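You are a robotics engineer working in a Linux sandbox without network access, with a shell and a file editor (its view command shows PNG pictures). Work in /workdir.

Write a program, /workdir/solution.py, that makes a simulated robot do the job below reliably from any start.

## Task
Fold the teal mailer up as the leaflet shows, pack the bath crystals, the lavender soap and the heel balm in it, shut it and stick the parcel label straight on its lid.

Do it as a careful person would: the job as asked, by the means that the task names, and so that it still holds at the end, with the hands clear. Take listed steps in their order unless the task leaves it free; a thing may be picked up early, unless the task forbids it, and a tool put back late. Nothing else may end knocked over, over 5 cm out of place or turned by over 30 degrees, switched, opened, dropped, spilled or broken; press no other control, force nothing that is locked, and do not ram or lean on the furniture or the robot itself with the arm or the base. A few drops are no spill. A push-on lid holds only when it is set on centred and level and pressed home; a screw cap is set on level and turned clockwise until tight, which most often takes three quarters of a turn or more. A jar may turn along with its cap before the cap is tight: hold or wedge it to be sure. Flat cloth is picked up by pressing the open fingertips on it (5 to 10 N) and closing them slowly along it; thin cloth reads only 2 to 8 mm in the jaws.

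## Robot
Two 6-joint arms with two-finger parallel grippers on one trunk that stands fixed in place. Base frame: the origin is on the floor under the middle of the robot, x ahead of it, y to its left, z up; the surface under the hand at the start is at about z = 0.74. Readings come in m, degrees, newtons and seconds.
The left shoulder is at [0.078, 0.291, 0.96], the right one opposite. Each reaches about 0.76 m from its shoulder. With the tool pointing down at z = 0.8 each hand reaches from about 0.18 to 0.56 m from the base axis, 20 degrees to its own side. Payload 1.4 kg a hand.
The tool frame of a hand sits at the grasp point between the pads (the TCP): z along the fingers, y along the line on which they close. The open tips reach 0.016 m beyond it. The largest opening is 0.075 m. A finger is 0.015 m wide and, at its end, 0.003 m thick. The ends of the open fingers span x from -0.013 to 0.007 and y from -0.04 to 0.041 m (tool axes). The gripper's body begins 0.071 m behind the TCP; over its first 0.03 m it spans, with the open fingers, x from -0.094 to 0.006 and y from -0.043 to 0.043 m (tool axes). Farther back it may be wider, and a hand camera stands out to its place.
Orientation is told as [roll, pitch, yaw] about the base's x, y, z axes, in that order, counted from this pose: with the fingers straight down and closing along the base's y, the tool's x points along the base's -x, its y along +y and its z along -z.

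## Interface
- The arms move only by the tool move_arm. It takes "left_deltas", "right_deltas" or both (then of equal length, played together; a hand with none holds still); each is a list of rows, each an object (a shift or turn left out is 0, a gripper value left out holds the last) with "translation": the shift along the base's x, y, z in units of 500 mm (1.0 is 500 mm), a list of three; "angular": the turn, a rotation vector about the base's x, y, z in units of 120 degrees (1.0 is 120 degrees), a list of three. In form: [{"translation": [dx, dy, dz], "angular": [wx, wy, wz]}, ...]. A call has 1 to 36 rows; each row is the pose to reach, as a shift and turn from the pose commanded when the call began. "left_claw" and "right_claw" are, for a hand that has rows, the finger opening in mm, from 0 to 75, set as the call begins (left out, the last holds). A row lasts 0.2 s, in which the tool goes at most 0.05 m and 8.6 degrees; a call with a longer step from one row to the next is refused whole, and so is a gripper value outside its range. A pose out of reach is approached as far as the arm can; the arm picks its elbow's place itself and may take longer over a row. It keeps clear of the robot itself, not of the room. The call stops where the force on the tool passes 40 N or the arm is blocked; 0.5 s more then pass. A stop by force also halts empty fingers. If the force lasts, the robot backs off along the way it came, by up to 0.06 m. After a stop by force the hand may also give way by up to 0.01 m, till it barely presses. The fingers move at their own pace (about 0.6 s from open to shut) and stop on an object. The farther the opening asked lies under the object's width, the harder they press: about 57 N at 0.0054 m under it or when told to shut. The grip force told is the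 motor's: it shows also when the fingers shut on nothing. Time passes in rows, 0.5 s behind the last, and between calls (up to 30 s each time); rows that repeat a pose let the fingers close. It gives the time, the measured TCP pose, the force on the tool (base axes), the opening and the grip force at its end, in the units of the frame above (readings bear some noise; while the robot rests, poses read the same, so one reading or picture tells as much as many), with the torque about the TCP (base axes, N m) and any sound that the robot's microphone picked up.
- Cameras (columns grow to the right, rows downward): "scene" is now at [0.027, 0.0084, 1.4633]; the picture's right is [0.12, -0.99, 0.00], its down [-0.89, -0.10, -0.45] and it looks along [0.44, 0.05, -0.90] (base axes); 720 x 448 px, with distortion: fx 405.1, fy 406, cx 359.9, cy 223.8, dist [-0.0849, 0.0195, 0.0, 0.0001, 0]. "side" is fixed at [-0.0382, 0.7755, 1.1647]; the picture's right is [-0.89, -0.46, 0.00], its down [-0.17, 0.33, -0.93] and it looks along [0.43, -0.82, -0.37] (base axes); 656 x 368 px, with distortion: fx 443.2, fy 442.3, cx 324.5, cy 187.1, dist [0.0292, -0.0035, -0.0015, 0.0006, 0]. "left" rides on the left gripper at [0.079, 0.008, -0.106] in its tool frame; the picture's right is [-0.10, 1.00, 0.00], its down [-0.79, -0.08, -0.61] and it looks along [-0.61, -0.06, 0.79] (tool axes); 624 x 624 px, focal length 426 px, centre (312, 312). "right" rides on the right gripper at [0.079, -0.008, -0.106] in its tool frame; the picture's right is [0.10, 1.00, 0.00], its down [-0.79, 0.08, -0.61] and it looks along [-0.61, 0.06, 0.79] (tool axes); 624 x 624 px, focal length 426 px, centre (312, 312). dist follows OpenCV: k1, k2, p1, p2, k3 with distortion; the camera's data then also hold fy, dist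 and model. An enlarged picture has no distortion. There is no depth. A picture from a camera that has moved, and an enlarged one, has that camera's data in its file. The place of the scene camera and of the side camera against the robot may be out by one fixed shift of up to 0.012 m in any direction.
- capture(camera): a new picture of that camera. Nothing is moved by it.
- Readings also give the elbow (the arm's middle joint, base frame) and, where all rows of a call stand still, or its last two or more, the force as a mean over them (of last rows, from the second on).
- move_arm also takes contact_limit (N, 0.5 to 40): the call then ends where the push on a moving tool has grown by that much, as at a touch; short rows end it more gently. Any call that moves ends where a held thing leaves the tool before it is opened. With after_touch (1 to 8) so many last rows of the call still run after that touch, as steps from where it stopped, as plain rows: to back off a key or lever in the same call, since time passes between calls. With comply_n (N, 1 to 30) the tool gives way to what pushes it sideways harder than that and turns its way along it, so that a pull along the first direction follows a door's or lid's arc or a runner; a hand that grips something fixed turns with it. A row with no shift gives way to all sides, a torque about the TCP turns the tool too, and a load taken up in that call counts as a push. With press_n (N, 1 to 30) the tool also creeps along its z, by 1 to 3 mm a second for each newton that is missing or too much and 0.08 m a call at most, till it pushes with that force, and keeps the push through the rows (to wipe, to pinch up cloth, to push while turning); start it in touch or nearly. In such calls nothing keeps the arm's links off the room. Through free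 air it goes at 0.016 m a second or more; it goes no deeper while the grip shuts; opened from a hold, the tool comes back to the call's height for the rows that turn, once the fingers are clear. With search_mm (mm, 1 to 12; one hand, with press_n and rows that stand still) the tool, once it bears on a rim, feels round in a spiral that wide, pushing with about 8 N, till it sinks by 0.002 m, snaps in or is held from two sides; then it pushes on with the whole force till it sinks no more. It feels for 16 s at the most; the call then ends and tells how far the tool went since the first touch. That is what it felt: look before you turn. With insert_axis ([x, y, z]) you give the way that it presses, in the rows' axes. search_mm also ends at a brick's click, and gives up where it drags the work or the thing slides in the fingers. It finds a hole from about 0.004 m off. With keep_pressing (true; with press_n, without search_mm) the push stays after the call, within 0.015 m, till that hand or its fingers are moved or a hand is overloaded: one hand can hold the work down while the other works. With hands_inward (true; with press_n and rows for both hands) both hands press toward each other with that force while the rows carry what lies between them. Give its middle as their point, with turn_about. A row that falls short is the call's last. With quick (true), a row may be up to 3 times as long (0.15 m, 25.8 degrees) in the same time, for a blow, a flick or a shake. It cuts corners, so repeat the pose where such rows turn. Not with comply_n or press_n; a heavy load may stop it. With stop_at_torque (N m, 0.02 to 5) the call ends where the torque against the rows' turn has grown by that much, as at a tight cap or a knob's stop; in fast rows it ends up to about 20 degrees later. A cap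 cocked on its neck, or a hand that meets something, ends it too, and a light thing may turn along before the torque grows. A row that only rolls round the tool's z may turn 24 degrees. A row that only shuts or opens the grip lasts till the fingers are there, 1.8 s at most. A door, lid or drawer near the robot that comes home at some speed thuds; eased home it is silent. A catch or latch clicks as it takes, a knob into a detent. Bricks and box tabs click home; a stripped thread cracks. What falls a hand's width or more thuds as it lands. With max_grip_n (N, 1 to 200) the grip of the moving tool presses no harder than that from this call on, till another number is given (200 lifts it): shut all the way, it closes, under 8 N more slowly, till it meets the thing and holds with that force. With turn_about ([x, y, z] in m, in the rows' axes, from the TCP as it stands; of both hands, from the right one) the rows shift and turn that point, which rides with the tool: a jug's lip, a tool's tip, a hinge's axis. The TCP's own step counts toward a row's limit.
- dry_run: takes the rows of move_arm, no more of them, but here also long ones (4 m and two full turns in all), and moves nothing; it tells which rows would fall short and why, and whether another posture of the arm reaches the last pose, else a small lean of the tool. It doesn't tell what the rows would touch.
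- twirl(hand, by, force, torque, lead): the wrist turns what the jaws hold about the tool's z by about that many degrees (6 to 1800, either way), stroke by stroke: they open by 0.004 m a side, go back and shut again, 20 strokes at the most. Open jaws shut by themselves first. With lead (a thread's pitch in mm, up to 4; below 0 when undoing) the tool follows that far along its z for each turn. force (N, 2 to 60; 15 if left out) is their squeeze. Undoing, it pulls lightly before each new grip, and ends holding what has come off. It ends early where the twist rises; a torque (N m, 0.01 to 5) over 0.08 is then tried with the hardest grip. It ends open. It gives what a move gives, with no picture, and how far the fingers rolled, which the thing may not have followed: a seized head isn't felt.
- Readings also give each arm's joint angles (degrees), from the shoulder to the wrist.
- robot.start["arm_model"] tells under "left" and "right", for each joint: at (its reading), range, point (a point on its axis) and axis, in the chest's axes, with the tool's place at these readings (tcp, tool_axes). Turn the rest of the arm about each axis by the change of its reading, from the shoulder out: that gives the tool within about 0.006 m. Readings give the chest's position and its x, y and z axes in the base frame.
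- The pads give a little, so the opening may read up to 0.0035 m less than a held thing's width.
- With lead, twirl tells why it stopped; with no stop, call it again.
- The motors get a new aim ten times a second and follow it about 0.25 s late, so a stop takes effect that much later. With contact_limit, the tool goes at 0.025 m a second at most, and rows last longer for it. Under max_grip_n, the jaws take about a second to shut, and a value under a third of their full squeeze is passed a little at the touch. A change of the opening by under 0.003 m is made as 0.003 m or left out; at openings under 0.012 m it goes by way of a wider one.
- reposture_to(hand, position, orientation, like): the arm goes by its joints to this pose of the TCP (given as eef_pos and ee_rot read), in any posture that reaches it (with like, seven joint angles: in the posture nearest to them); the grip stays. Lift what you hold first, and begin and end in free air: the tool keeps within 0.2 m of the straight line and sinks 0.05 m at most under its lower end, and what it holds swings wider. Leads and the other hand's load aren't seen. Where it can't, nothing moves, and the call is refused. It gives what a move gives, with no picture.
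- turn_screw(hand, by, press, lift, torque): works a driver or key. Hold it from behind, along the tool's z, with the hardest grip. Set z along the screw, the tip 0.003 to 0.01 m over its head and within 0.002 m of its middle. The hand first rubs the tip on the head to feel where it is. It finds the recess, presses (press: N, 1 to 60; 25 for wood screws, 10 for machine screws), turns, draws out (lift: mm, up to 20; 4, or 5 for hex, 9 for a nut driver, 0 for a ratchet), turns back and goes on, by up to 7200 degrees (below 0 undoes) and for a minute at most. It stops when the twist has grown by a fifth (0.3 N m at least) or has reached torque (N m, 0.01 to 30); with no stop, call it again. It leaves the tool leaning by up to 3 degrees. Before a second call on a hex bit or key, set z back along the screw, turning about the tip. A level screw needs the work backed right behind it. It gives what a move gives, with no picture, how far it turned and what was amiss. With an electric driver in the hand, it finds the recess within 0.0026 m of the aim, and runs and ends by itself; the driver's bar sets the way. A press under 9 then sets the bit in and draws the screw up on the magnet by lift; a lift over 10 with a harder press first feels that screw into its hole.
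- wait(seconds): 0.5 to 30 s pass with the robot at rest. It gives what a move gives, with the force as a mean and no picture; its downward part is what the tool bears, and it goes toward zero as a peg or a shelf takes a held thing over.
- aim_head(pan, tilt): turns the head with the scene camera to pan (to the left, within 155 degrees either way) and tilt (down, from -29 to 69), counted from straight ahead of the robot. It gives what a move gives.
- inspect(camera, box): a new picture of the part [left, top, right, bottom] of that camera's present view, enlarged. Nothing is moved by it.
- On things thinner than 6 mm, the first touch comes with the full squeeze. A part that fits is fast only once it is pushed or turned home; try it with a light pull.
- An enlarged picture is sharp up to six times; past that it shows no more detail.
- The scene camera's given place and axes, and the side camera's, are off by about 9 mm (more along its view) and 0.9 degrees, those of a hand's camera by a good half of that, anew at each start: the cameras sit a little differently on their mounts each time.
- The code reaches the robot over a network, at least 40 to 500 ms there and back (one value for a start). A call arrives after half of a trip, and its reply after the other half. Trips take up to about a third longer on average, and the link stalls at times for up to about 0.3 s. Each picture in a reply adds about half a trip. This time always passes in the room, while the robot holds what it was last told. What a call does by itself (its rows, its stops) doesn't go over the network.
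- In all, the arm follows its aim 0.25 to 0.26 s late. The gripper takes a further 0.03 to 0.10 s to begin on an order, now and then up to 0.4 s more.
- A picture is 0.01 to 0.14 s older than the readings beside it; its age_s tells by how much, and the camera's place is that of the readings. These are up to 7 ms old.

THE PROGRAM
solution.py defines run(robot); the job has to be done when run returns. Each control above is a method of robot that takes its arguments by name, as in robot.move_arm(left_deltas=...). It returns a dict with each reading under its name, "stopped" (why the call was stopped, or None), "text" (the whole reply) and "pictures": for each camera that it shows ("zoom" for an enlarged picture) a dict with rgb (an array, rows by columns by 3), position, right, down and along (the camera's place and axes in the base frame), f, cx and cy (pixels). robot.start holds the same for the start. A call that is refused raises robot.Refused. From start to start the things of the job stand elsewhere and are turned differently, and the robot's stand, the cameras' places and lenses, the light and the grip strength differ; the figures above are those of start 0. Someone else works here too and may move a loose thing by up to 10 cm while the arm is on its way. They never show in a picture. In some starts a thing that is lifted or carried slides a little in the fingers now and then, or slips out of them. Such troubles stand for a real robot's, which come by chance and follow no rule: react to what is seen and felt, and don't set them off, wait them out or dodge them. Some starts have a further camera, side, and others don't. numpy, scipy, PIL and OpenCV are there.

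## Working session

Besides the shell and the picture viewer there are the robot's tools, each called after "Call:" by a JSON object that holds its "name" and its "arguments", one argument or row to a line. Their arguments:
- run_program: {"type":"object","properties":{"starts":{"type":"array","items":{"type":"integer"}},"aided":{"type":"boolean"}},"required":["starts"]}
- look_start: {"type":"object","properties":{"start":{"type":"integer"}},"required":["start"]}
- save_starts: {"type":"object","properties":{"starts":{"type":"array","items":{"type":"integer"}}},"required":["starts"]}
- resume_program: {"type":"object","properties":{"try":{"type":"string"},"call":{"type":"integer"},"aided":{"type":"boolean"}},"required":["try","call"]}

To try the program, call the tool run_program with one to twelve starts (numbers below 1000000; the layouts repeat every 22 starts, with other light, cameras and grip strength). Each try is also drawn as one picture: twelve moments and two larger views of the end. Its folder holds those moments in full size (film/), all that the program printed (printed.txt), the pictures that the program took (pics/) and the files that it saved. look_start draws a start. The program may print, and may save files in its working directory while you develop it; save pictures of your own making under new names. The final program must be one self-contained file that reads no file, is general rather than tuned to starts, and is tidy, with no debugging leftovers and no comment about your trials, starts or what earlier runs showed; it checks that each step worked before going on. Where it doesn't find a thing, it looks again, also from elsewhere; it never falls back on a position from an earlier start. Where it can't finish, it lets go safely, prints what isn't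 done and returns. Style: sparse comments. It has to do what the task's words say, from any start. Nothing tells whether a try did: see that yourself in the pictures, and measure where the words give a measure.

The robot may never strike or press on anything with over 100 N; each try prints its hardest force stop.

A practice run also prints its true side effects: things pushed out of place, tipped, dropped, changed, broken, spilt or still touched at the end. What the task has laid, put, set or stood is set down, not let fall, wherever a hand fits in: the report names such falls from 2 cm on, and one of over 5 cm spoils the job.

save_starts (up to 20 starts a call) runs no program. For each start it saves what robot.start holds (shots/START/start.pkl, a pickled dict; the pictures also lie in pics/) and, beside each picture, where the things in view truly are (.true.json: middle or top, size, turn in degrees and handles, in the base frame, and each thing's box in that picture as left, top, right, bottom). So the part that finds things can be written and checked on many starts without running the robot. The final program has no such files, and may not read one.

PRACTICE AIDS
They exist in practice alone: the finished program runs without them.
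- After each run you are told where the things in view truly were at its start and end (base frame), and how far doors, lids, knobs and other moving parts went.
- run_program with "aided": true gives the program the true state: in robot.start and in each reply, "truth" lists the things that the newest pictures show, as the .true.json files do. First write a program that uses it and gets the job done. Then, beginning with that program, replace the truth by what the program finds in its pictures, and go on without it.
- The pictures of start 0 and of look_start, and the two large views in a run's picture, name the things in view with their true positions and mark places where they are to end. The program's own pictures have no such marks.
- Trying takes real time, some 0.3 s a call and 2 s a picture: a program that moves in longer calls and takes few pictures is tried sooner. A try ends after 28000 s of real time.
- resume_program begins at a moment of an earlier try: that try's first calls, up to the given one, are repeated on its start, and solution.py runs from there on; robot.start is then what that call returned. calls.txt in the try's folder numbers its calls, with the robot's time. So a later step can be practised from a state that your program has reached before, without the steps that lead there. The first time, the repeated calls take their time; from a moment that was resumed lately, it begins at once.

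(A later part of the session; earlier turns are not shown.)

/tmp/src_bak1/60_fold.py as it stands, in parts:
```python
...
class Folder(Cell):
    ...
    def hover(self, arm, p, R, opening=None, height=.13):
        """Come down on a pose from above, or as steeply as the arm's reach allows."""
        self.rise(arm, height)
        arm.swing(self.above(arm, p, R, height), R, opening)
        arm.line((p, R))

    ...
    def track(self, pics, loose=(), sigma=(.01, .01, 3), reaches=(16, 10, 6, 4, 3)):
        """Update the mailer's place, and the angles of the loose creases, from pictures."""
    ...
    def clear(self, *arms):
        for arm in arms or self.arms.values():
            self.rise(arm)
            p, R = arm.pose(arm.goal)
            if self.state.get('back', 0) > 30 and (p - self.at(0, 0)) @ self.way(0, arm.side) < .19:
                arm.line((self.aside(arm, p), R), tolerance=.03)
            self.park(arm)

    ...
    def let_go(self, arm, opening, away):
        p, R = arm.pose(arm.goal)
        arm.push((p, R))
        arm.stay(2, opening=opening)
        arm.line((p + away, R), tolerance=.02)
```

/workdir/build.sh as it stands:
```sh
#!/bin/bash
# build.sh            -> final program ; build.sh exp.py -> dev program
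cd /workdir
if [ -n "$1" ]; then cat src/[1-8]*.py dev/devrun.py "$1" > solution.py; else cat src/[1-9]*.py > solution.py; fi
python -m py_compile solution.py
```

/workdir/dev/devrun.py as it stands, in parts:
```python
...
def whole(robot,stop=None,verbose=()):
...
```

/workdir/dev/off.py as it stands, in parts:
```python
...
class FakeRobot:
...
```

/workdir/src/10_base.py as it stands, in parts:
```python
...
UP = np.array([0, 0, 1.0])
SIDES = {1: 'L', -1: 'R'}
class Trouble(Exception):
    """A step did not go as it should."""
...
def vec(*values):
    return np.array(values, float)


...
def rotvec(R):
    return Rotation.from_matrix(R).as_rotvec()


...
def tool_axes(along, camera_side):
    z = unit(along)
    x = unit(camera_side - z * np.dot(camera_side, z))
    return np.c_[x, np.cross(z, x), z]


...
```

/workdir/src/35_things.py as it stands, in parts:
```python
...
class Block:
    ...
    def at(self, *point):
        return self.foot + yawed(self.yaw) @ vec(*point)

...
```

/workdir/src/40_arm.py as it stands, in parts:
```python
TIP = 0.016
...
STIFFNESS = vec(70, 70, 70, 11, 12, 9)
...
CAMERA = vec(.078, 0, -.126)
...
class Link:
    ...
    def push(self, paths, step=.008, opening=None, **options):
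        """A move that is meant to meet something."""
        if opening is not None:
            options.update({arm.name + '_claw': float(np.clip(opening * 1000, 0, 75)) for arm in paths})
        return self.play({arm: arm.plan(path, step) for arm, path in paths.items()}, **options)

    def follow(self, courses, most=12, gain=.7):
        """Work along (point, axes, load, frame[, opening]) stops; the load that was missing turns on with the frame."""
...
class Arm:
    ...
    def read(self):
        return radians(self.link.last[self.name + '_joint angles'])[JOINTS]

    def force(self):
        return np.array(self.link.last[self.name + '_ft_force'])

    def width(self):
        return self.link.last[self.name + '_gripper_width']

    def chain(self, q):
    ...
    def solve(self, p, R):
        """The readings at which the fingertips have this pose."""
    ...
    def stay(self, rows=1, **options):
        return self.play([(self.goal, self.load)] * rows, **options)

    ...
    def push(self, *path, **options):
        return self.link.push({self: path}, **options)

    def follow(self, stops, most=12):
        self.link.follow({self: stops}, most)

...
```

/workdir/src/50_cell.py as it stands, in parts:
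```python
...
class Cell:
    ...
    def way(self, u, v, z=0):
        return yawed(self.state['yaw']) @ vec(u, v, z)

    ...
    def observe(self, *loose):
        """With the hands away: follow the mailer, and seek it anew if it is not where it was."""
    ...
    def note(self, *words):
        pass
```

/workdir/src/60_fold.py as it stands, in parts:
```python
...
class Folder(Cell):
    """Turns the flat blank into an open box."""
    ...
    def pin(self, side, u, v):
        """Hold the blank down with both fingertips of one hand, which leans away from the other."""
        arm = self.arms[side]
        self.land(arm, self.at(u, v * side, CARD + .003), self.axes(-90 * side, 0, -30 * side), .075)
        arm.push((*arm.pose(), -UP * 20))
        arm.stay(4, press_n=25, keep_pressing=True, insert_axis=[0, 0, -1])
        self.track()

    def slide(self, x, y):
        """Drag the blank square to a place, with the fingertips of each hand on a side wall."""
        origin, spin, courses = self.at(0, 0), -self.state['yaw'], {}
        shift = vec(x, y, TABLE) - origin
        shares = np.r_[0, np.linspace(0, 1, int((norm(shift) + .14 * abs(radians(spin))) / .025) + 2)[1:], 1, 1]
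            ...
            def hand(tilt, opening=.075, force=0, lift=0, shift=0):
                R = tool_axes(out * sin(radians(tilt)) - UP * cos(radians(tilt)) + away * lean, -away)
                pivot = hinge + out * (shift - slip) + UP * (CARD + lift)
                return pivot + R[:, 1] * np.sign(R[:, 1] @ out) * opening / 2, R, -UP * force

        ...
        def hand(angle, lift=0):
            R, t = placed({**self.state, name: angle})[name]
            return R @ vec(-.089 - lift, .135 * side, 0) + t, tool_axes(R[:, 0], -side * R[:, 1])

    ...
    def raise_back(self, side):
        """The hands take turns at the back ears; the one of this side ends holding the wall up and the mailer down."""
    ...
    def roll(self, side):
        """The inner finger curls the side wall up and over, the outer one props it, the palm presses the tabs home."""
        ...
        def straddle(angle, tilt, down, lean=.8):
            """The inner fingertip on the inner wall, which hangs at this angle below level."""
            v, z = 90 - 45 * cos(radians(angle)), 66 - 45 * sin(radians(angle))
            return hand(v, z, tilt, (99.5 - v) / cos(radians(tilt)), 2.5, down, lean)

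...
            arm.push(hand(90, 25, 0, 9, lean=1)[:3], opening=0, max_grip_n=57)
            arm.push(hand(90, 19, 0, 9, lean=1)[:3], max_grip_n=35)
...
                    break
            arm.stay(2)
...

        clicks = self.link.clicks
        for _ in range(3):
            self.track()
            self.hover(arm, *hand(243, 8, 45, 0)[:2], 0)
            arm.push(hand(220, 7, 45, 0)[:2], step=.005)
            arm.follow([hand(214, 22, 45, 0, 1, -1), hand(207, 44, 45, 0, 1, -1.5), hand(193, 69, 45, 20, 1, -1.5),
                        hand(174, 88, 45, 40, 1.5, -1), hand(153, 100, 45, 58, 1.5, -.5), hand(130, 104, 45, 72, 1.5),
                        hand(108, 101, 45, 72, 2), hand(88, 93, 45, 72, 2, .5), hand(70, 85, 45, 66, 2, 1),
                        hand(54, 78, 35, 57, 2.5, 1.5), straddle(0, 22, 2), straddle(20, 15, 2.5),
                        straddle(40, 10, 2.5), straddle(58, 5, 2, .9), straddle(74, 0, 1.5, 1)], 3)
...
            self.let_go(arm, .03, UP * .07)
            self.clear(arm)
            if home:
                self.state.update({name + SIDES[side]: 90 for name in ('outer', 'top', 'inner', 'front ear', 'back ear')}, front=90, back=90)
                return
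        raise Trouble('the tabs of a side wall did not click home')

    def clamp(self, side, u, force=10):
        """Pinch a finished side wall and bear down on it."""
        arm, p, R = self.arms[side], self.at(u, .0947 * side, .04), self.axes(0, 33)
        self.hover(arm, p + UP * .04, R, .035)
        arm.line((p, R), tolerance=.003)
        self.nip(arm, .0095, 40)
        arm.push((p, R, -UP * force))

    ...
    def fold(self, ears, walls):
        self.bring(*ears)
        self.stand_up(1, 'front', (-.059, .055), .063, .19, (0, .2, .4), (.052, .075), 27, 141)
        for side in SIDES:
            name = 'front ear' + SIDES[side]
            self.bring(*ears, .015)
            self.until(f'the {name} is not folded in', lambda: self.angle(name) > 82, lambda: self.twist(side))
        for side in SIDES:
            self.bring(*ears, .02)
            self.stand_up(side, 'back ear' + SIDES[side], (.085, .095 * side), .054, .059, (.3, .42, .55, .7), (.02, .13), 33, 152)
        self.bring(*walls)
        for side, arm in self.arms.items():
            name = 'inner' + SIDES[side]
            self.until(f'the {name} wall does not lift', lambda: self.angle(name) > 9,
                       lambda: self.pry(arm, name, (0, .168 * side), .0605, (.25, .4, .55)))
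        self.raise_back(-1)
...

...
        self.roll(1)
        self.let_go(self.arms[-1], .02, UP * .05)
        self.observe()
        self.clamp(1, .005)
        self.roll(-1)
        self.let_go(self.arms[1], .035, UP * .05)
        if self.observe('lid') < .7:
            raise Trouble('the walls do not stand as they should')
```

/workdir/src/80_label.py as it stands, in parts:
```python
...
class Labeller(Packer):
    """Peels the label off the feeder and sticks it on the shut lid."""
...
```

```bash
cd /workdir && python - <<'E'
s=open('src/60_fold.py').read()
a=s.index("        self.hover(arm, *hand(243, 8, 45, 0)[:2], 0)")
b=s.index("    def clamp(self")
s=s[:a]+'''        def seat(grip, force):
            arm.push(hand(90, 25, 0, 9, lean=1)[:3], opening=0, max_grip_n=57)
            arm.push(hand(90, 19, 0, 9, lean=1)[:3], max_grip_n=35)
            for down in np.arange(6, 22, 1.5) if .007 < arm.width() < .012 else ():
                if arm.push(hand(90, 14, 0, 9, 0, down, 1)[:3], max_grip_n=grip) or arm.force()[2] > force:
                    break
            arm.stay(2)
            self.note('seat', arm.width(), arm.force()[2], self.link.clicks - clicks)
            return self.link.clicks > clicks

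        clicks = self.link.clicks
        for _ in range(3):
            self.track()
            self.hover(arm, *hand(243, 8, 45, 0)[:2], 0)
            arm.push(hand(220, 7, 45, 0)[:2], step=.005)
            arm.follow([hand(214, 22, 45, 0, 1, -1), hand(207, 44, 45, 0, 1, -1.5), hand(193, 69, 45, 20, 1, -1.5),
                        hand(174, 88, 45, 40, 1.5, -1), hand(153, 100, 45, 58, 1.5, -.5), hand(130, 104, 45, 72, 1.5),
                        hand(108, 101, 45, 72, 2), hand(88, 93, 45, 72, 2, .5), hand(70, 85, 45, 66, 2, 1),
                        hand(54, 78, 35, 57, 2.5, 1.5), straddle(0, 22, 2), straddle(20, 15, 2.5),
                        straddle(40, 10, 2.5), straddle(58, 5, 2, .9), straddle(74, 0, 1.5, 1)], 3)
            home = seat(6, 29) or seat(9, 33) or seat(4, 35)
            self.let_go(arm, .03, UP * .07)
            self.clear(arm)
            if home:
                self.state.update({name + SIDES[side]: 90 for name in ('outer', 'top', 'inner', 'front ear', 'back ear')}, front=90, back=90)
                return
        raise Trouble('the tabs of a side wall did not click home')

'''+s[b:]
s=s.replace("""        self.raise_back(-1)
        self.track()
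        self.roll(1)
        self.clear(self.arms[1])
""","""        self.raise_back(-1)
        self.roll(1)
""").replace("""        self.track()
        self.roll(-1)
        self.clear(self.arms[-1])
        self.let_go(self.arms[1], .035, UP * .05)
        if self.observe('lid') < .7:
""","""        self.roll(-1)
        self.let_go(self.arms[1], .035, UP * .05)
        if self.observe('lid') < .7:
""")
s=s.replace("""        self.raise_back(-1)
        self.roll(1)
""","""        self.raise_back(-1)
        self.side_walls()

    def side_walls(self):
        self.roll(1)
""")
open('src/60_fold.py','w').write(s)
E
tail -22 src/60_fold.py
cat > dev/e.py <<'E'
RESUME='079_start0/ck_rollL.pkl'
Folder.fold=lambda self,*a: self.side_walls()
def run(robot): whole(robot,verbose=('pack',),stop='pack')
E
./build.sh dev/e.py; cat src/75_pack.py
```

```text
            self.bring(*ears, .015)
            self.until(f'the {name} is not folded in', lambda: self.angle(name) > 82, lambda: self.twist(side))
        for side in SIDES:
            self.bring(*ears, .02)
            self.stand_up(side, 'back ear' + SIDES[side], (.085, .095 * side), .054, .059, (.3, .42, .55, .7), (.02, .13), 33, 152)
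        self.bring(*walls)
        for side, arm in self.arms.items():
            name = 'inner' + SIDES[side]
            self.until(f'the {name} wall does not lift', lambda: self.angle(name) > 9,
                       lambda: self.pry(arm, name, (0, .168 * side), .0605, (.25, .4, .55)))
        self.raise_back(-1)
        self.side_walls()

    def side_walls(self):
        self.roll(1)
        self.let_go(self.arms[-1], .02, UP * .05)
        self.observe()
        self.clamp(1, .005)
        self.roll(-1)
        self.let_go(self.arms[1], .035, UP * .05)
        if self.observe('lid') < .7:
            raise Trouble('the walls do not stand as they should')


# Strips (u from, u to, half width) that the mailer and the hands take up: just over the table, and up to the feeder's top.
FLAT = [(-.122, .122, .149), (-.06, .06, .229), (.122, .292, .14)]
EARS_LOW, EARS_HIGH = FLAT + [(.06, .11, .185)], FLAT + [(-.03, .07, .27), (.04, .125, .238)]
ROLL_LOW, ROLL_HIGH = FLAT + [(-.14, .02, .315)], FLAT + [(-.15, .047, .365), (.04, .08, .25)]
BOX = [(-.07, .07, .12)]
PACKING = {'heel balm': -.041, 'bath crystals': .035, 'lavender soap': -.006}
LEAN = 30


def gap(block, zones):
    """How far a block is from zones, each of them strips round a mailer at some x, y and yaw."""
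    rim = block.rim() * (1, 1, 0)
    return min(Block(vec(x, y, 0) + yawed(yaw)[:, 0] * (a + b) / 2, yaw, vec(b - a, 2 * v, 0)).gaps(rim).min()
               for strips, (x, y, yaw) in zones for a, b, v in strips)


def sweep(start, end):
    return [(FLAT, place) for place in np.linspace(start, end, 6)]


class Packer(Shutter):
    """Makes room on the table and puts the cartons in the box."""

    def __init__(self, robot):
        super().__init__(robot)
        self.zones, self.loose, self.sightings = [], list(PACKING), {}

    def see_label(self):
        self.clear()
        for head in HEAD_POSES:
            rough = spot_label(self.overview(head))
            label = rough and fit_label(self.closer(rough.foot, .16), rough)
            if label:
                self.link.obstacles = [Block(label.at(.034, 0, -FEEDER[2]), label.yaw, FEEDER),
                                       Block(label.at(0, 0, -FEEDER[2]), label.yaw, LABEL + UP * FEEDER[2])]
                return label
        raise Trouble('the label was not found')

    def see_carton(self, name):
        self.clear()
        if (name, self.link.moves) not in self.sightings:
            self.sightings[name, self.link.moves] = self.seek_carton(name)
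        return self.sightings[name, self.link.moves]

    def seek_carton(self, name):
        for head in HEAD_POSES:
            rough = find_carton(self.overview(head), name, slack=.003)
            if rough:
                return find_carton(self.closer(rough.foot, .16), name) or rough
        for arm in self.arms.values():
            carton = find_carton(arm.look(), name, slack=.003)
            if carton:
                return carton
        raise Trouble(f'the {name} was not found')

    def plan_places(self):
        """Places for the ears, the side walls and the packing: well on the table, in reach and clear of the feeder."""
        def best(start, rows, strips, wish):
            def cost(place):
                tight = [max(.015 - gap(block, zones), 0) for block in self.link.obstacles for zones in ([(strips, place)], sweep(start, place)[2:])]
                return 15 * sum(tight) + norm((place - wish) * (2, 1, 0))

            return min((vec(x, y, 0) for x in rows for y in np.arange(0, .121, .01)), key=cost)

        self.see_label()
        self.observe()
        edge, now = bare_table(self.view)[1], vec(self.state['x'], self.state['y'], self.state['yaw'])
        rows = np.arange(.34, max(.415, edge + .1), .01)
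        ears = best(now, [x for x in rows if x > max(.375, edge + .085) and not .112 < x - edge < .135], EARS_HIGH, (.39, .02, 0))
        walls = best(ears, rows[rows > edge + .065], ROLL_HIGH, ears - (.01, 0, 0))
        box = vec(max(.39, edge + .07), 0, 0)
        self.zones = [(BOX, box), (EARS_LOW, ears), (ROLL_LOW, walls), *sweep(now, ears), *sweep(ears, walls)]
        self.note('places', edge, ears, walls, box)
        return ears[:2], walls[:2], box[:2]

    def grip(self, arm, carton, yaw, lean):
        """The pose that holds a carton across its width, if the hand can get there."""
        p, R = carton.foot + yawed(yaw) @ vec(-.005, 0, .008), yawed(yaw) @ grip_axes(0, lean)
        if arm.reaches(*[(p + UP * lift, R) for lift in (0, .025, .05)], (self.above(arm, p, R, .13), R), spare=9):
            return p, R

    def stance(self, arm, carton, leans):
        """A yaw and a lean with which the hand can take the carton, or None."""
        outward = carton.foot - arm.points[0]
        yaws = sorted((carton.yaw, carton.yaw + 180), key=lambda yaw: -yawed(yaw)[:, 0] @ outward)
        return next(((yaw, lean) for lean in leans for yaw in yaws if self.grip(arm, carton, yaw, lean)), None)

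    def pick(self, arm, name, carton, yaw, lean):
        p, R = self.grip(arm, carton, yaw, lean)
        self.hover(arm, p + UP * .05, R, .075)
        seen = find_carton(arm.look(), name, slack=.003)
        self.note('pick', name, carton.foot, carton.yaw, seen and seen.foot - carton.foot, seen and seen.yaw)
        pose = seen and norm(seen.foot - carton.foot) < .03 and self.grip(arm, seen, yaw + wrapped(seen.yaw - yaw, 180), lean)
        if not pose:
            raise Trouble(f'the {name} is not where it was')
        p, R = pose
        arm.line((p + UP * .025, R), (p, R), step=.012, tolerance=.002)
        self.nip(arm, carton.size[1], 10)
        self.rise(arm)
        self.holding(arm, carton)

    def holding(self, arm, carton):
        if abs(arm.width() - carton.size[1]) > .006:
            raise Trouble('the carton slipped out of the fingers')

    def put(self, arm, carton, p, R, play):
        self.holding(arm, carton)
        arm.line((p + UP * .006, R), step=.012, tolerance=.002)
        arm.push((p, R, -UP))
        arm.stay(3, opening=carton.size[1] + play)
        arm.line((p + UP * .08, R), step=.015, tolerance=.02)

    def room_for(self, name):
        """How far each cell of GRID is from the table's rim and from the things on it."""
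        cells = np.dstack([GRID, np.full(GRID.shape[:2], TABLE)])
        blocks = self.link.obstacles + [self.see_carton(other) for other in self.loose if other != name]
        return np.min([bare_table(self.overview())[0], *(block.gaps(cells) for block in blocks)], 0)

    def free_spot(self, arm, carton, lean, room):
        """The nearest place on the bare table that is out of the way and handy for packing."""
        cells = GRID[::4, ::4][room[::4, ::4] > .07]
        for x, y in sorted(cells[cells[:, 1] * arm.side > .15], key=lambda cell: norm(cell - (.42, .38 * arm.side)))[:400]:
            yaw = degrees(np.arctan2(y - arm.points[0][1], x - arm.points[0][0]))
            spot = Block((x, y, TABLE), yaw, carton.size)
            if gap(spot, self.zones) > .035 and self.grip(arm, spot, yaw, LEAN) and self.grip(arm, spot, yaw, lean):
                return spot
        raise Trouble('there is no free place for a carton')

    def drag(self, arm, carton, room):
        """Draw a far carton nearer with the fingertips on its top."""
        heading = degrees(np.arctan2(*(carton.foot - arm.points[0])[1::-1]))
        top = carton.at(0, 0, carton.size[2])

        def free(shift):
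            for k in np.linspace(0, 1, 6):
                rim = Block(carton.foot + shift * k, carton.yaw, carton.size + .02).rim()
                cells = np.round((rim[carton.gaps(rim) > .02, :2] - GRID[0, 0]) / CELL).astype(int)
                if (ndimage.map_coordinates(room, cells.T, order=0) == 0).any():
                    return False
            return True

        shifts = [-yawed(heading + angle)[:, 0] * length for length in np.arange(.04, .25, .02) for angle in (0, 20, -20, 40, -40, 60, -60)]
        shift = next((shift for shift in shifts if free(shift) and self.stance(
            arm, Block(carton.foot + shift * (1 - .025 / norm(shift)), carton.yaw, carton.size), (LEAN, 15, 0))), None)
        if shift is None:
            raise Trouble('there is no room to draw a carton nearer')

        def course(lean):
            R = yawed(heading) @ grip_axes(0, lean)
            tip = top + UP * .007 * sin(radians(lean)) - R[:, 0] * (1, 1, 0) * .007
            return [(tip + UP * .02, R)] + [(tip + shift * k, R, -UP * 4, np.eye(3)) for k in (0, .25, .5, .75, 1, 1)]

        stops = arm.choose(course, (20, 30, 40, 50))
        self.hover(arm, *stops[0], .025)
        arm.follow(stops[1:], 2)

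    def set_aside(self, name, carton):
        arm = self.arms[1 if carton.foot[1] > self.state['y'] else -1]
        stance, room = self.stance(arm, carton, (LEAN, 15, 0, 42)), self.room_for(name)
        if not stance:
            return self.drag(arm, carton, room)
        spot = self.free_spot(arm, carton, stance[1], room)
        self.note('aside', name, stance, spot.foot)
        self.pick(arm, name, carton, *stance)
        p, R = self.grip(arm, spot, spot.yaw, stance[1])
        self.hover(arm, p + UP * .03, R)
        self.put(arm, carton, p, R, .016)

    def make_room(self):
        def blocking():
            cartons = sorted(((name, self.see_carton(name)) for name in CARTONS), key=lambda item: item[1].foot[0])
            return next((item for item in cartons if gap(item[1], self.zones) < .02), None)

        self.until('a carton lies in the way', lambda: not blocking(), lambda: self.set_aside(*blocking()), 8)

    def in_box(self, name):
        """Where a carton lies on the box's floor (u, v, yaw), or None."""
        self.observe()
        carton = find_carton(self.closer(self.at(0, 0), .24), name, TABLE + CARD, .004)
        if carton:
            u, v, _ = (carton.foot - self.at(0, 0)) @ yawed(self.state['yaw'])
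            self.note('in box', name, u, v, wrapped(carton.yaw - self.state['yaw'], 180))
            if abs(u) < .04 and abs(v) < .08:
                return u, v, wrapped(carton.yaw - self.state['yaw'], 180)

    def enter(self, arm, v, opening=None):
        """Come over the open box from its side, in front of the lid."""
        R = self.axes(0, LEAN)
        self.rise(arm)
        arm.swing(self.at(-.035, .24 * arm.side, .13), R, opening)
        arm.line((self.at(-.03, v, .12), R), (self.at(-.006, v, .085), R), step=.02)
        return R

    def stow(self, name):
        carton = self.see_carton(name)
        arm = self.arms[1 if carton.foot[1] > self.state['y'] else -1]
        stance = self.stance(arm, carton, [LEAN])
        if not stance:
            return self.set_aside(name, carton)
        self.pick(arm, name, carton, *stance)
        R = self.enter(arm, PACKING[name])
        self.put(arm, carton, self.at(-.005, PACKING[name], CARD + .008), R, .007)

    def spread(self, arm):
        """Part the first two cartons with the backs of the fingers, to make room for the third."""
        middle = PACKING['lavender soap']
        R = self.enter(arm, middle, 0)
        arm.line((self.at(-.004, middle, CARD + .007), R), step=.012, tolerance=.002)
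        for opening in (.02, .03, .04, .05, .06):
            arm.stay(opening=opening)
        arm.stay(2, opening=.04)
        arm.line((self.at(-.005, middle, .09), R), tolerance=.02)

    def pack(self, place):
        first, second, last = PACKING
        self.zones = self.zones[:1]

        def parted():
            right, left = self.in_box(first), self.in_box(second)
            return right and left and left[1] - right[1] > (CARTONS[first][0][1] + CARTONS[second][0][1]) / 2 + .058

        for name in PACKING:
            self.shift_box(*place)
            if name == last:
                self.until('there is no room for the last carton', parted, lambda: self.spread(self.arms[1]), 2)
            self.until(f'the {name} is not in the mailer', lambda: self.in_box(name), lambda: self.stow(name), 6)
            self.loose.remove(name)
```

Call:
{"name": "resume_program", "arguments": {
  "try": "079_start0",
  "call": 358,
  "aided": true
}}

```text
start 0: the program ran to its end; ended at 921 s after 36 calls; force stops 0; side effects: gift box right back ear is still touched; gift box left side is still touched; gift box left roll is still touched; picture: runs/082_start0/film.png
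truly, at the start (base frame, m): teal mailer middle [0.345, 0.034, 0.741], turned -94.0 degrees; bath crystals middle [0.48, 0.276, 0.748], turned -140.0 degrees; teal mailer inside top [0.349, 0.034, 0.743], turned -94.0 degrees; lavender soap middle [0.407, 0.4, 0.748], turned 60.0 degrees; heel balm middle [0.299, -0.25, 0.748], turned -10.0 degrees; parcel label middle [0.506, -0.308, 0.815], turned -117.0 degrees; teal mailer right front ear middle [0.249, -0.081, 0.741], turned to -0.0 degrees (shut 90.0, open 0.0); teal mailer right outer wall middle [0.338, -0.096, 0.741], turned to -0.0 degrees (shut 90.0, open 0.0); teal mailer right wall top middle [0.335, -0.13, 0.741], turned to 0.0 degrees (shut 90.0, open 0.0); teal mailer front wall middle [0.255, 0.04, 0.741], turned to 0.0 degrees (shut 90.0, open 0.0); teal mailer left front ear middle [0.264, 0.161, 0.741], turned to -0.0 degrees (shut 90.0, open 0.0); teal mailer left outer wall middle [0.353, 0.164, 0.741], turned to -0.0 degrees (shut 90.0, open 0.0); teal mailer right inner wall middle [0.333, -0.165, 0.741], turned to 0.0 degrees (shut 90.0, open 0.0); teal mailer left wall top middle [0.356, 0.199, 0.741], turned to 0.0 degrees (shut 90.0, open 0.0); teal mailer left inner wall middle [0.358, 0.233, 0.741], turned to 0.0 degrees (shut 90.0, open 0.0); teal mailer right back ear middle [0.427, -0.092, 0.741], turned to 0.0 degrees (shut 90.0, open 0.0)
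truly, at the end (base frame, m): teal mailer middle [0.387, 0.015, 0.741], turned -90.0 degrees; bath crystals middle [0.523, 0.408, 0.748], turned -167.0 degrees; teal mailer inside top [0.391, 0.015, 0.743], turned -90.0 degrees; lavender soap middle [0.407, 0.4, 0.748], turned 60.0 degrees; heel balm middle [0.41, -0.407, 0.748], turned -17.0 degrees; parcel label middle [0.506, -0.308, 0.815], turned -117.0 degrees; teal mailer left inner wall middle [0.387, 0.106, 0.774], turned to 95.3 degrees (shut 90.0, open 0.0); teal mailer left outer wall middle [0.387, 0.113, 0.773], turned to 89.5 degrees (shut 90.0, open 0.0); teal mailer right back ear middle [0.422, -0.079, 0.773], turned to 92.1 degrees (shut 90.0, open 0.0); teal mailer left back ear middle [0.422, 0.11, 0.773], turned to 89.5 degrees (shut 90.0, open 0.0); teal mailer left wall top middle [0.387, 0.11, 0.805], turned to 84.0 degrees (shut 90.0, open 0.0); teal mailer left front ear middle [0.353, 0.11, 0.773], turned to 89.5 degrees (shut 90.0, open 0.0); teal mailer right front ear middle [0.353, -0.08, 0.773], turned to 90.8 degrees (shut 90.0, open 0.0); teal mailer right outer wall middle [0.387, -0.115, 0.742], turned to 0.0 degrees (shut 90.0, open 0.0); teal mailer right wall top middle [0.387, -0.15, 0.742], turned to 0.7 degrees (shut 90.0, open 0.0); teal mailer right lid wing middle [0.454, -0.096, 0.862], turned to 0.5 degrees (shut 90.0, open 0.0)
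truly, parts that move: teal mailer right front ear turns from 90 (shut) to 0 (open) degrees: -0 at the start, -9.2 to 152.3 on the way, 90.8 at the end; teal mailer right outer wall turns from 90 (shut) to 0 (open) degrees: -0 at the start, -0.1 to 0.8 on the way, 0 at the end; teal mailer right wall top turns from 90 (shut) to 0 (open) degrees: 0 at the start, 0 to 5.3 on the way, 0.7 at the end; teal mailer front wall turns from 90 (shut) to 0 (open) degrees: 0 at the start, 0 to 139.3 on the way, 81.7 at the end; teal mailer left front ear turns from 90 (shut) to 0 (open) degrees: -0 at the start, -9.2 to 151.3 on the way, 89.5 at the end; teal mailer left outer wall turns from 90 (shut) to 0 (open) degrees: -0 at the start, -0.1 to 90.9 on the way, 89.5 at the end; teal mailer right inner wall turns from 90 (shut) to 0 (open) degrees: 0 at the start, 0 to 38.4 on the way, 14.1 at the end; teal mailer left wall top turns from 90 (shut) to 0 (open) degrees: 0 at the start, 0 to 84 on the way, 84 at the end
359 track (388,20,-0.9)  0.617 TRUE (388,19,-1.0) back=86 beL=89 beR=90 front=82 feR=91 innerR=14 
391 seat 0.009 22.600 2 
FAILED 394 Trouble('the left arm was stopped: out of reach') (387,15,0.0) back=87 beL=90 beR=92 front=88 feL=90 feR=91 innerL=95 outerL=90 topL=84
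  File "solution.py", line 1126, in roll
    self.let_go(arm, .03, UP * .07)
    ~~~~~~~~~~~^^^^^^^^^^^^^^^^^^^^
  File "solution.py", line 766, in let_go
    arm.line((p + away, R), tolerance=.02)
    ~~~~~~~~^^^^^^^^^^^^^^^^^^^^^^^^^^^^^^
  File "solution.py", line 663, in line
    self.free(self.plan(path, step), opening, tolerance)
    ~~~~~~~~~^^^^^^^^^^^^^^^^^^^^^^^^^^^^^^^^^^^^^^^^^^^
  File "solution.py", line 659, in free
    raise Trouble(f'the {self.name} arm was stopped: {stop}')

   T bath crystals [129. 390.   8.] -166 0
   T lavender soap [ 14. 381.   8.] 61 0
   T heel balm [  29. -426.    8.] -16 0
   T parcel label [ 123. -326.   75.] -116 0
```

```bash
cd /workdir && sed -i 's/^def run.*/QUIET+=[]; ONLY=["topL","innerL","front"]\ndef run(robot): whole(robot,verbose=("fold",),stop="fold")/' dev/e.py && sed -i 's/^Folder.fold=.*/Folder.fold=lambda self,*a: self.roll(1)/' dev/e.py && ./build.sh dev/e.py
```

```text
(no output)
```

Call:
{"name": "resume_program", "arguments": {
  "try": "079_start0",
  "call": 358,
  "aided": true
}}

```text
start 0: the program ran to its end; ended at 921 s after 36 calls; force stops 0; side effects: gift box right back ear is still touched; gift box left side is still touched; gift box left roll is still touched; picture: runs/083_start0/film.png
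truly, at the start (base frame, m): teal mailer middle [0.345, 0.034, 0.741], turned -94.0 degrees; bath crystals middle [0.48, 0.276, 0.748], turned -140.0 degrees; teal mailer inside top [0.349, 0.034, 0.743], turned -94.0 degrees; lavender soap middle [0.407, 0.4, 0.748], turned 60.0 degrees; heel balm middle [0.299, -0.25, 0.748], turned -10.0 degrees; parcel label middle [0.506, -0.308, 0.815], turned -117.0 degrees; teal mailer right front ear middle [0.249, -0.081, 0.741], turned to -0.0 degrees (shut 90.0, open 0.0); teal mailer right outer wall middle [0.338, -0.096, 0.741], turned to -0.0 degrees (shut 90.0, open 0.0); teal mailer right wall top middle [0.335, -0.13, 0.741], turned to 0.0 degrees (shut 90.0, open 0.0); teal mailer front wall middle [0.255, 0.04, 0.741], turned to 0.0 degrees (shut 90.0, open 0.0); teal mailer left front ear middle [0.264, 0.161, 0.741], turned to -0.0 degrees (shut 90.0, open 0.0); teal mailer left outer wall middle [0.353, 0.164, 0.741], turned to -0.0 degrees (shut 90.0, open 0.0); teal mailer right inner wall middle [0.333, -0.165, 0.741], turned to 0.0 degrees (shut 90.0, open 0.0); teal mailer left wall top middle [0.356, 0.199, 0.741], turned to 0.0 degrees (shut 90.0, open 0.0); teal mailer left inner wall middle [0.358, 0.233, 0.741], turned to 0.0 degrees (shut 90.0, open 0.0); teal mailer right back ear middle [0.427, -0.092, 0.741], turned to 0.0 degrees (shut 90.0, open 0.0)
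truly, at the end (base frame, m): teal mailer middle [0.386, 0.014, 0.741], turned -90.0 degrees; bath crystals middle [0.523, 0.408, 0.748], turned -167.0 degrees; teal mailer inside top [0.39, 0.014, 0.743], turned -90.0 degrees; lavender soap middle [0.407, 0.4, 0.748], turned 60.0 degrees; heel balm middle [0.41, -0.407, 0.748], turned -17.0 degrees; parcel label middle [0.506, -0.308, 0.815], turned -117.0 degrees; teal mailer left inner wall middle [0.386, 0.106, 0.775], turned to 97.9 degrees (shut 90.0, open 0.0); teal mailer left outer wall middle [0.386, 0.113, 0.773], turned to 89.5 degrees (shut 90.0, open 0.0); teal mailer left back ear middle [0.42, 0.11, 0.773], turned to 89.5 degrees (shut 90.0, open 0.0); teal mailer right back ear middle [0.422, -0.079, 0.773], turned to 92.4 degrees (shut 90.0, open 0.0); teal mailer left wall top middle [0.386, 0.109, 0.805], turned to 81.4 degrees (shut 90.0, open 0.0); teal mailer left front ear middle [0.351, 0.109, 0.773], turned to 89.5 degrees (shut 90.0, open 0.0); teal mailer right front ear middle [0.353, -0.081, 0.773], turned to 90.8 degrees (shut 90.0, open 0.0); teal mailer right outer wall middle [0.387, -0.116, 0.742], turned to 0.0 degrees (shut 90.0, open 0.0); teal mailer right wall top middle [0.388, -0.151, 0.742], turned to 0.7 degrees (shut 90.0, open 0.0); teal mailer right lid wing middle [0.454, -0.096, 0.862], turned to 0.5 degrees (shut 90.0, open 0.0)
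truly, parts that move: teal mailer right front ear turns from 90 (shut) to 0 (open) degrees: -0 at the start, -0 to 90.8 on the way, 90.8 at the end; teal mailer right outer wall turns from 90 (shut) to 0 (open) degrees: -0 at the start, -0 to 0.1 on the way, 0 at the end; teal mailer right wall top turns from 90 (shut) to 0 (open) degrees: 0 at the start, 0 to 0.7 on the way, 0.7 at the end; teal mailer front wall turns from 90 (shut) to 0 (open) degrees: 0 at the start, 0 to 81.7 on the way, 81.7 at the end; teal mailer left front ear turns from 90 (shut) to 0 (open) degrees: -0 at the start, -0 to 94.8 on the way, 89.5 at the end; teal mailer left outer wall turns from 90 (shut) to 0 (open) degrees: -0 at the start, -0 to 91 on the way, 89.5 at the end; teal mailer right inner wall turns from 90 (shut) to 0 (open) degrees: 0 at the start, 0 to 14.1 on the way, 14.1 at the end; teal mailer left wall top turns from 90 (shut) to 0 (open) degrees: 0 at the start, 0 to 81.4 on the way, 81.4 at the end
77
378 l 12,94,25 at 16,92,24 F3,-4,-4 w8.8  (386,14,0.0) front=83 innerL=112 topL=68
379 l 12,94,19 at 15,92,23 F-1,-0,5 w8.8  (386,14,0.0) front=83 innerL=112 topL=68
380 l 12,94,14 at 15,92,21 F-3,-1,11 w9.5  (386,14,0.0) front=83 innerL=111 topL=69
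381 l 12,94,14 at 15,92,19 F-3,-0,12 w9.5  (386,14,0.0) front=83 innerL=111 topL=69
382 l 12,94,14 at 15,91,17 F-1,-2,12 w9.5  (386,14,0.0) front=83 innerL=110 topL=70
383 l 12,94,14 at 13,92,15 F-1,-1,12 w9.5  (386,14,0.0) front=83 innerL=110 topL=70
384 l 12,94,14 at 13,92,13 F-1,-0,14 w9.5  (386,14,0.0) front=83 innerL=109 topL=71
385 l 12,94,14 at 12,92,13 F-1,-1,15 w9.5  (386,14,0.0) front=83 innerL=109 topL=71
386 l 12,94,14 at 12,92,13 F-0,-1,15 w9.5  (386,14,0.0) front=83 innerL=108 topL=72
387 l 12,94,14 at 10,94,11 F-0,-1,20 w9.5  (386,14,0.0) front=83 innerL=107 topL=73
388 l 12,94,14 at 9,93,10 F0,0,19 w9.5  (386,14,0.0) front=83 innerL=104 topL=76
389 l 12,94,14 at 8,94,9 F0,-2,23 w9.5  (386,14,0.0) front=83 innerL=102 topL=78
390 l 12,94,14 at 8,94,9 F2,-2,21 w9.5  (386,14,0.0) front=84 innerL=100 topL=80 left hand out of reach, approached as far as the arm can: row 2 (row 2: the arm would meet the robot's body; short by 0.006 m and 1.0 degrees)
391 l 8,94,9 at 9,93,9 F1,-2,22 w9.5  (386,14,0.0) front=86 innerL=100 topL=80 heard: click, click
391 seat 0.009 21.700 2 
392 l 8,94,9 at 9,93,9 F0,-2,22 w9.5  (386,14,0.0) front=87 innerL=100 topL=80
393 l 8,94,9 at 7,84,8 F4,-4,20 w29.9  (386,14,0.0) front=87 innerL=98 topL=81
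394 l 8,94,79 at 7,84,8 F4,-4,20 w29.9  (386,14,0.0) front=87 innerL=98 topL=81 left hand out of reach, approached as far as the arm can: row 1 (row 1: the arm would meet the robot's body; short by 0.03 m and 1.0 degrees)
FAILED 394 Trouble('the left arm was stopped: out of reach') (386,14,0.0) front=87 innerL=98 topL=81
  File "solution.py", line 1126, in roll
    self.let_go(arm, .03, UP * .07)
    ~~~~~~~~~~~^^^^^^^^^^^^^^^^^^^^
  File "solution.py", line 766, in let_go
    arm.line((p + away, R), tolerance=.02)
    ~~~~~~~~^^^^^^^^^^^^^^^^^^^^^^^^^^^^^^
  File "solution.py", line 663, in line
    self.free(self.plan(path, step), opening, tolerance)
    ~~~~~~~~~^^^^^^^^^^^^^^^^^^^^^^^^^^^^^^^^^^^^^^^^^^^
  File "solution.py", line 659, in free
    raise Trouble(f'the {self.name} arm was stopped: {stop}')

   T bath crystals [129. 391.   8.] -166 0
   T lavender soap [ 14. 381.   8.] 61 0
   T heel balm [  29. -426.    8.] -16 0
   T parcel label [ 124. -326.   75.] -116 0
```

```bash
cd /workdir && sed -n 19,40p runs/083_start0/printed.txt | cut -c1-420
```

```text
377 l 12,89,23 at 12,85,23 F0,2,3 w20.7  (386,14,1.0) front=83 innerL=90 topL=77
378 l 12,94,25 at 16,92,24 F3,-4,-4 w8.8  (386,14,0.0) front=83 innerL=112 topL=68
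379 l 12,94,19 at 15,92,23 F-1,-0,5 w8.8  (386,14,0.0) front=83 innerL=112 topL=68
380 l 12,94,14 at 15,92,21 F-3,-1,11 w9.5  (386,14,0.0) front=83 innerL=111 topL=69
381 l 12,94,14 at 15,92,19 F-3,-0,12 w9.5  (386,14,0.0) front=83 innerL=111 topL=69
382 l 12,94,14 at 15,91,17 F-1,-2,12 w9.5  (386,14,0.0) front=83 innerL=110 topL=70
383 l 12,94,14 at 13,92,15 F-1,-1,12 w9.5  (386,14,0.0) front=83 innerL=110 topL=70
384 l 12,94,14 at 13,92,13 F-1,-0,14 w9.5  (386,14,0.0) front=83 innerL=109 topL=71
385 l 12,94,14 at 12,92,13 F-1,-1,15 w9.5  (386,14,0.0) front=83 innerL=109 topL=71
386 l 12,94,14 at 12,92,13 F-0,-1,15 w9.5  (386,14,0.0) front=83 innerL=108 topL=72
387 l 12,94,14 at 10,94,11 F-0,-1,20 w9.5  (386,14,0.0) front=83 innerL=107 topL=73
388 l 12,94,14 at 9,93,10 F0,0,19 w9.5  (386,14,0.0) front=83 innerL=104 topL=76
389 l 12,94,14 at 8,94,9 F0,-2,23 w9.5  (386,14,0.0) front=83 innerL=102 topL=78
390 l 12,94,14 at 8,94,9 F2,-2,21 w9.5  (386,14,0.0) front=84 innerL=100 topL=80 left hand out of reach, approached as far as the arm can: row 2 (row 2: the arm would meet the robot's body; short by 0.006 m and 1.0 degrees)
391 l 8,94,9 at 9,93,9 F1,-2,22 w9.5  (386,14,0.0) front=86 innerL=100 topL=80 heard: click, click
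391 seat 0.009 21.700 2 
392 l 8,94,9 at 9,93,9 F0,-2,22 w9.5  (386,14,0.0) front=87 innerL=100 topL=80
393 l 8,94,9 at 7,84,8 F4,-4,20 w29.9  (386,14,0.0) front=87 innerL=98 topL=81
394 l 8,94,79 at 7,84,8 F4,-4,20 w29.9  (386,14,0.0) front=87 innerL=98 topL=81 left hand out of reach, approached as far as the arm can: row 1 (row 1: the arm would meet the robot's body; short by 0.03 m and 1.0 degrees)
FAILED 394 Trouble('the left arm was stopped: out of reach') (386,14,0.0) front=87 innerL=98 topL=81
  File "solution.py", line 1126, in roll
    self.let_go(arm, .03, UP * .07)
```

```bash
cd /workdir && cat dev/off.py && cat > dev/t.py <<'E'
exec(open('/workdir/dev/off.py').read())
E
head -20 dev/seq.py
```

```text
# offline access to the solution's code
import glob
for _f in sorted(glob.glob('/workdir/src/[1-8]*.py')): exec(compile(open(_f).read(),_f,'exec'))
exec(open('/workdir/dev/devrun.py').read())
class FakeRobot:
    def __init__(s,n=0): s.start=pickle.load(open('/workdir/shots/%d/start.pkl'%n,'rb'))
def loadpic(f):
    p={k:(np.array(v) if isinstance(v,list) else v) for k,v in json.load(open(f[:-4]+'.json')).items()}
    p['rgb']=cv2.imread(f)[...,::-1].copy(); return prepared(p)
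def alltruth(n):
    T={}
    for f in glob.glob(f'/workdir/shots/{n}/pics/*.true.json'):
        for t in json.load(open(f))['things']: T[t['name']]=t
    return T
def overlay(state,pic):
    im=pic['rgb'].copy()
    for name,(R,t) in placed(state).items():
        P=np.c_[PANELS[name][3],np.zeros(len(PANELS[name][3]))]@R.T+t
        if ((P-pic['position'])@pic['along']).min()<.02: continue
        cv2.polylines(im,[np.round((project(pic,P)-.5)*8).astype(np.int32)],True,(255,0,0),1,cv2.LINE_AA,3)
    return im
exec(open('/workdir/dev/kin.py').read())
Cell.note=lambda *a:None
Cell.nip=lambda s,arm,t,g:setattr(arm,'W',t)
def sequence(job):
    L,R=job.arms[1],job.arms[-1]; at,way=job.at,job.way; S=job.state
    yield 'slide',lambda:(job.slide(S['x'],S['y']),job.clear())
    yield 'pry',lambda:(job.pry(L,'front',(-.059,.055),.063,(0,.2,.4)),job.clear(L))
    yield 'front',lambda:(job.pin(-1,.052,.075),job.turn_over(L,'front',(-.059,.055),.063,.19,27,141),job.clear())
    for s in (1,-1):
        S['front ear'+SIDES[s]]=0
        yield 'fe%d'%s,lambda:(job.twist(s),job.clear())
    for s in (1,-1):
        n='back ear'+SIDES[s]; A=job.arms[s]
        yield 'bp%d'%s,lambda:(job.pry(A,n,(.085,.095*s),.054,(.3,.42,.55,.7)),job.clear())
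        S[n]=14
        yield 'be%d'%s,lambda:(job.pin(-s,.02,.13),job.turn_over(A,n,(.085,.095*s),.054,.059,33,152),job.clear())
    for s in (1,-1):
        yield 'in%d'%s,lambda:(job.pry(job.arms[s],'inner'+SIDES[s],(0,.168*s),.0605,(.25,.4,.55)),job.clear())
    yield 'back',lambda:job.raise_back(-1)
    def roll(s):
```

```bash
cd /workdir && cat > dev/t.py <<'E'
exec(open('/workdir/dev/off.py').read())
job=Labeller(FakeRobot(0))
for x in (.35,.388,.42):
  job.state=dict(x=x,y=.02,yaw=0)
  for side in (1,-1):
    arm=job.arms[side]
    R=tool_axes(job.way(1,0,-1),job.way(-1,0)); p=job.at(.012,.0945*side,.014); q=arm.solve(p,R); J=arm.chain(q)[2]
    palm=R@vec(.006,0,-.079)
    for F in (25,32):
      for name,W in (('tip',np.r_[-UP*F,0,0,0]),('palm',np.r_[-UP*F,np.cross(palm,-UP*F)])):
        aim=q+W@J/STIFFNESS; p1,R1,_=arm.chain(aim)
        print(x,side,F,name,'tcp shift',np.round((p1-R1[:,2]*TIP-p+R[:,2]*TIP)*1e3),'rot',round(degrees(norm(rotvec(R1@R.T)))),'cam',np.round(p1+R1@CAMERA,3),'dq',np.round(degrees(aim-q)))
E
python dev/t.py
```

```text
0.35 1 25 tip tcp shift [-102.   69.  -62.] rot 27 cam [0.135 0.178 0.776] dq [ 0.  7.  5. 15. -6.  0.]
0.35 1 25 palm tcp shift [-69.  54. -52.] rot 19 cam [0.159 0.163 0.77 ] dq [ 0.  6.  4.  9. -2.  0.]
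0.35 1 32 tip tcp shift [-133.   90.  -69.] rot 35 cam [0.114 0.194 0.781] dq [ 0.  9.  6. 19. -8.  0.]
0.35 1 32 palm tcp shift [-90.  70. -62.] rot 24 cam [0.143 0.176 0.769] dq [ 0.  7.  5. 12. -3.  0.]
0.35 -1 25 tip tcp shift [-95. -75. -66.] rot 27 cam [ 0.141 -0.143  0.77 ] dq [ 0.  7.  5. 14. -7.  0.]
0.35 -1 25 palm tcp shift [-65. -60. -57.] rot 19 cam [ 0.163 -0.129  0.763] dq [ 0.  6.  4.  9. -3.  0.]
0.35 -1 32 tip tcp shift [-124.  -99.  -75.] rot 34 cam [ 0.121 -0.162  0.773] dq [ 0.  9.  6. 18. -9.  0.]
0.35 -1 32 palm tcp shift [-84. -79. -67.] rot 24 cam [ 0.147 -0.144  0.761] dq [ 0.  8.  5. 11. -4.  0.]
0.388 1 25 tip tcp shift [-115.   68.  -72.] rot 29 cam [0.164 0.176 0.771] dq [ 0.  7.  5. 16. -6.  0.]
0.388 1 25 palm tcp shift [-79.  53. -61.] rot 20 cam [0.189 0.162 0.764] dq [ 0.  6.  4. 10. -2.  0.]
0.388 1 32 tip tcp shift [-150.   89.  -80.] rot 37 cam [0.139 0.192 0.776] dq [ 0.  9.  6. 21. -7.  0.]
0.388 1 32 palm tcp shift [-103.   69.  -73.] rot 26 cam [0.171 0.175 0.763] dq [ 0.  8.  5. 13. -3.  0.]
0.388 -1 25 tip tcp shift [-108.  -76.  -76.] rot 29 cam [ 0.169 -0.143  0.764] dq [ 0.  8.  5. 15. -6.  0.]
0.388 -1 25 palm tcp shift [-75. -60. -66.] rot 21 cam [ 0.193 -0.129  0.758] dq [ 0.  7.  4.  9. -2.  0.]
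0.388 -1 32 tip tcp shift [-141.  -99.  -86.] rot 37 cam [ 0.146 -0.161  0.767] dq [ 0. 10.  7. 19. -8.  0.]
0.388 -1 32 palm tcp shift [-98. -79. -78.] rot 26 cam [ 0.175 -0.144  0.755] dq [ 0.  9.  5. 12. -3.  0.]
0.42 1 25 tip tcp shift [-125.   67.  -80.] rot 30 cam [0.188 0.174 0.766] dq [ 0.  8.  5. 17. -5.  0.]
0.42 1 25 palm tcp shift [-87.  52. -70.] rot 22 cam [0.215 0.161 0.759] dq [ 0.  7.  4. 10. -2.  0.]
0.42 1 32 tip tcp shift [-163.   88.  -90.] rot 39 cam [0.162 0.19  0.769] dq [ 0. 10.  7. 21. -6.  0.]
0.42 1 32 palm tcp shift [-113.   68.  -83.] rot 28 cam [0.195 0.174 0.757] dq [ 0.  9.  5. 13. -2.  0.]
0.42 -1 25 tip tcp shift [-118.  -76.  -85.] rot 30 cam [ 0.193 -0.142  0.759] dq [ 0.  8.  5. 16. -6.  0.]
0.42 -1 25 palm tcp shift [-83. -60. -75.] rot 22 cam [ 0.218 -0.128  0.753] dq [ 0.  7.  4. 10. -2.  0.]
0.42 -1 32 tip tcp shift [-154.  -99.  -96.] rot 39 cam [ 0.168 -0.16   0.761] dq [ 0. 11.  7. 20. -8.  0.]
0.42 -1 32 palm tcp shift [-108.  -79.  -89.] rot 28 cam [ 0.199 -0.143  0.748] dq [ 0. 10.  6. 12. -3.  0.]
```

```bash
cd /workdir && cat > dev/t.py <<'E'
exec(open('/workdir/dev/off.py').read())
job=Labeller(FakeRobot(0))
for x in (.35,.388):
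  job.state=dict(x=x,y=.02,yaw=0)
  for side in (1,):
    arm=job.arms[side]
    R=tool_axes(job.way(1,0,-1),job.way(-1,0)); p=job.at(.012,.0945*side,.014); q=arm.solve(p,R); J=arm.chain(q)[2]
    palm=R@vec(.006,0,-.079); Jp=J[:3]+np.cross(J[3:].T,palm).T
    K=np.linalg.inv(Jp/STIFFNESS@Jp.T); print(np.round(K/1000,2))
    for F in ((0,0,-30),(5,0,-30),(8,0,-30),(8,-3,-30),(11,-4,-30)):
        F=vec(*F); W=np.r_[F,np.cross(palm,F)]
        aim=q+W@J/STIFFNESS; p1,R1,_=arm.chain(aim)
        print(x,side,F,'tcp shift',np.round((p1-R1[:,2]*TIP-p+R[:,2]*TIP)*1e3),'rot',round(degrees(norm(rotvec(R1@R.T)))),'cam',np.round(p1+R1@CAMERA,3),'dq',np.round(degrees(aim-q)))
E
python dev/t.py
```

```text
[[ 0.69 -0.05 -0.74]
 [-0.05  0.37  0.35]
 [-0.74  0.35  1.5 ]]
0.35 1 [  0.   0. -30.] tcp shift [-84.  65. -59.] rot 23 cam [0.148 0.173 0.769] dq [ 0.  7.  4. 11. -3.  0.]
0.35 1 [  5.   0. -30.] tcp shift [-61.  54. -53.] rot 18 cam [0.166 0.162 0.766] dq [-1.  6.  3.  8. -2.  0.]
0.35 1 [  8.   0. -30.] tcp shift [-47.  48. -48.] rot 15 cam [0.177 0.155 0.766] dq [-1.  6.  2.  6. -1.  0.]
0.35 1 [  8.  -3. -30.] tcp shift [-41.  33. -44.] rot 12 cam [0.183 0.143 0.766] dq [-1.  6.  2.  4. -2.  1.]
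0.35 1 [ 11.  -4. -30.] tcp shift [-25.  23. -37.] rot 8 cam [0.196 0.133 0.767] dq [-1.  6.  1.  2. -2.  1.]
[[ 0.64 -0.06 -0.66]
 [-0.06  0.36  0.29]
 [-0.66  0.29  1.22]]
0.388 1 [  0.   0. -30.] tcp shift [-96.  65. -70.] rot 25 cam [0.176 0.171 0.763] dq [ 0.  8.  5. 12. -3.  0.]
0.388 1 [  5.   0. -30.] tcp shift [-71.  54. -63.] rot 19 cam [0.196 0.161 0.761] dq [-1.  7.  4.  8. -1.  0.]
0.388 1 [  8.   0. -30.] tcp shift [-56.  49. -57.] rot 16 cam [0.208 0.155 0.76 ] dq [-1.  7.  3.  6. -1.  0.]
0.388 1 [  8.  -3. -30.] tcp shift [-50.  34. -54.] rot 13 cam [0.213 0.144 0.76 ] dq [-1.  7.  2.  5. -2.  1.]
0.388 1 [ 11.  -4. -30.] tcp shift [-33.  24. -46.] rot 9 cam [0.227 0.135 0.761] dq [-1.  6.  1.  2. -2.  1.]
```

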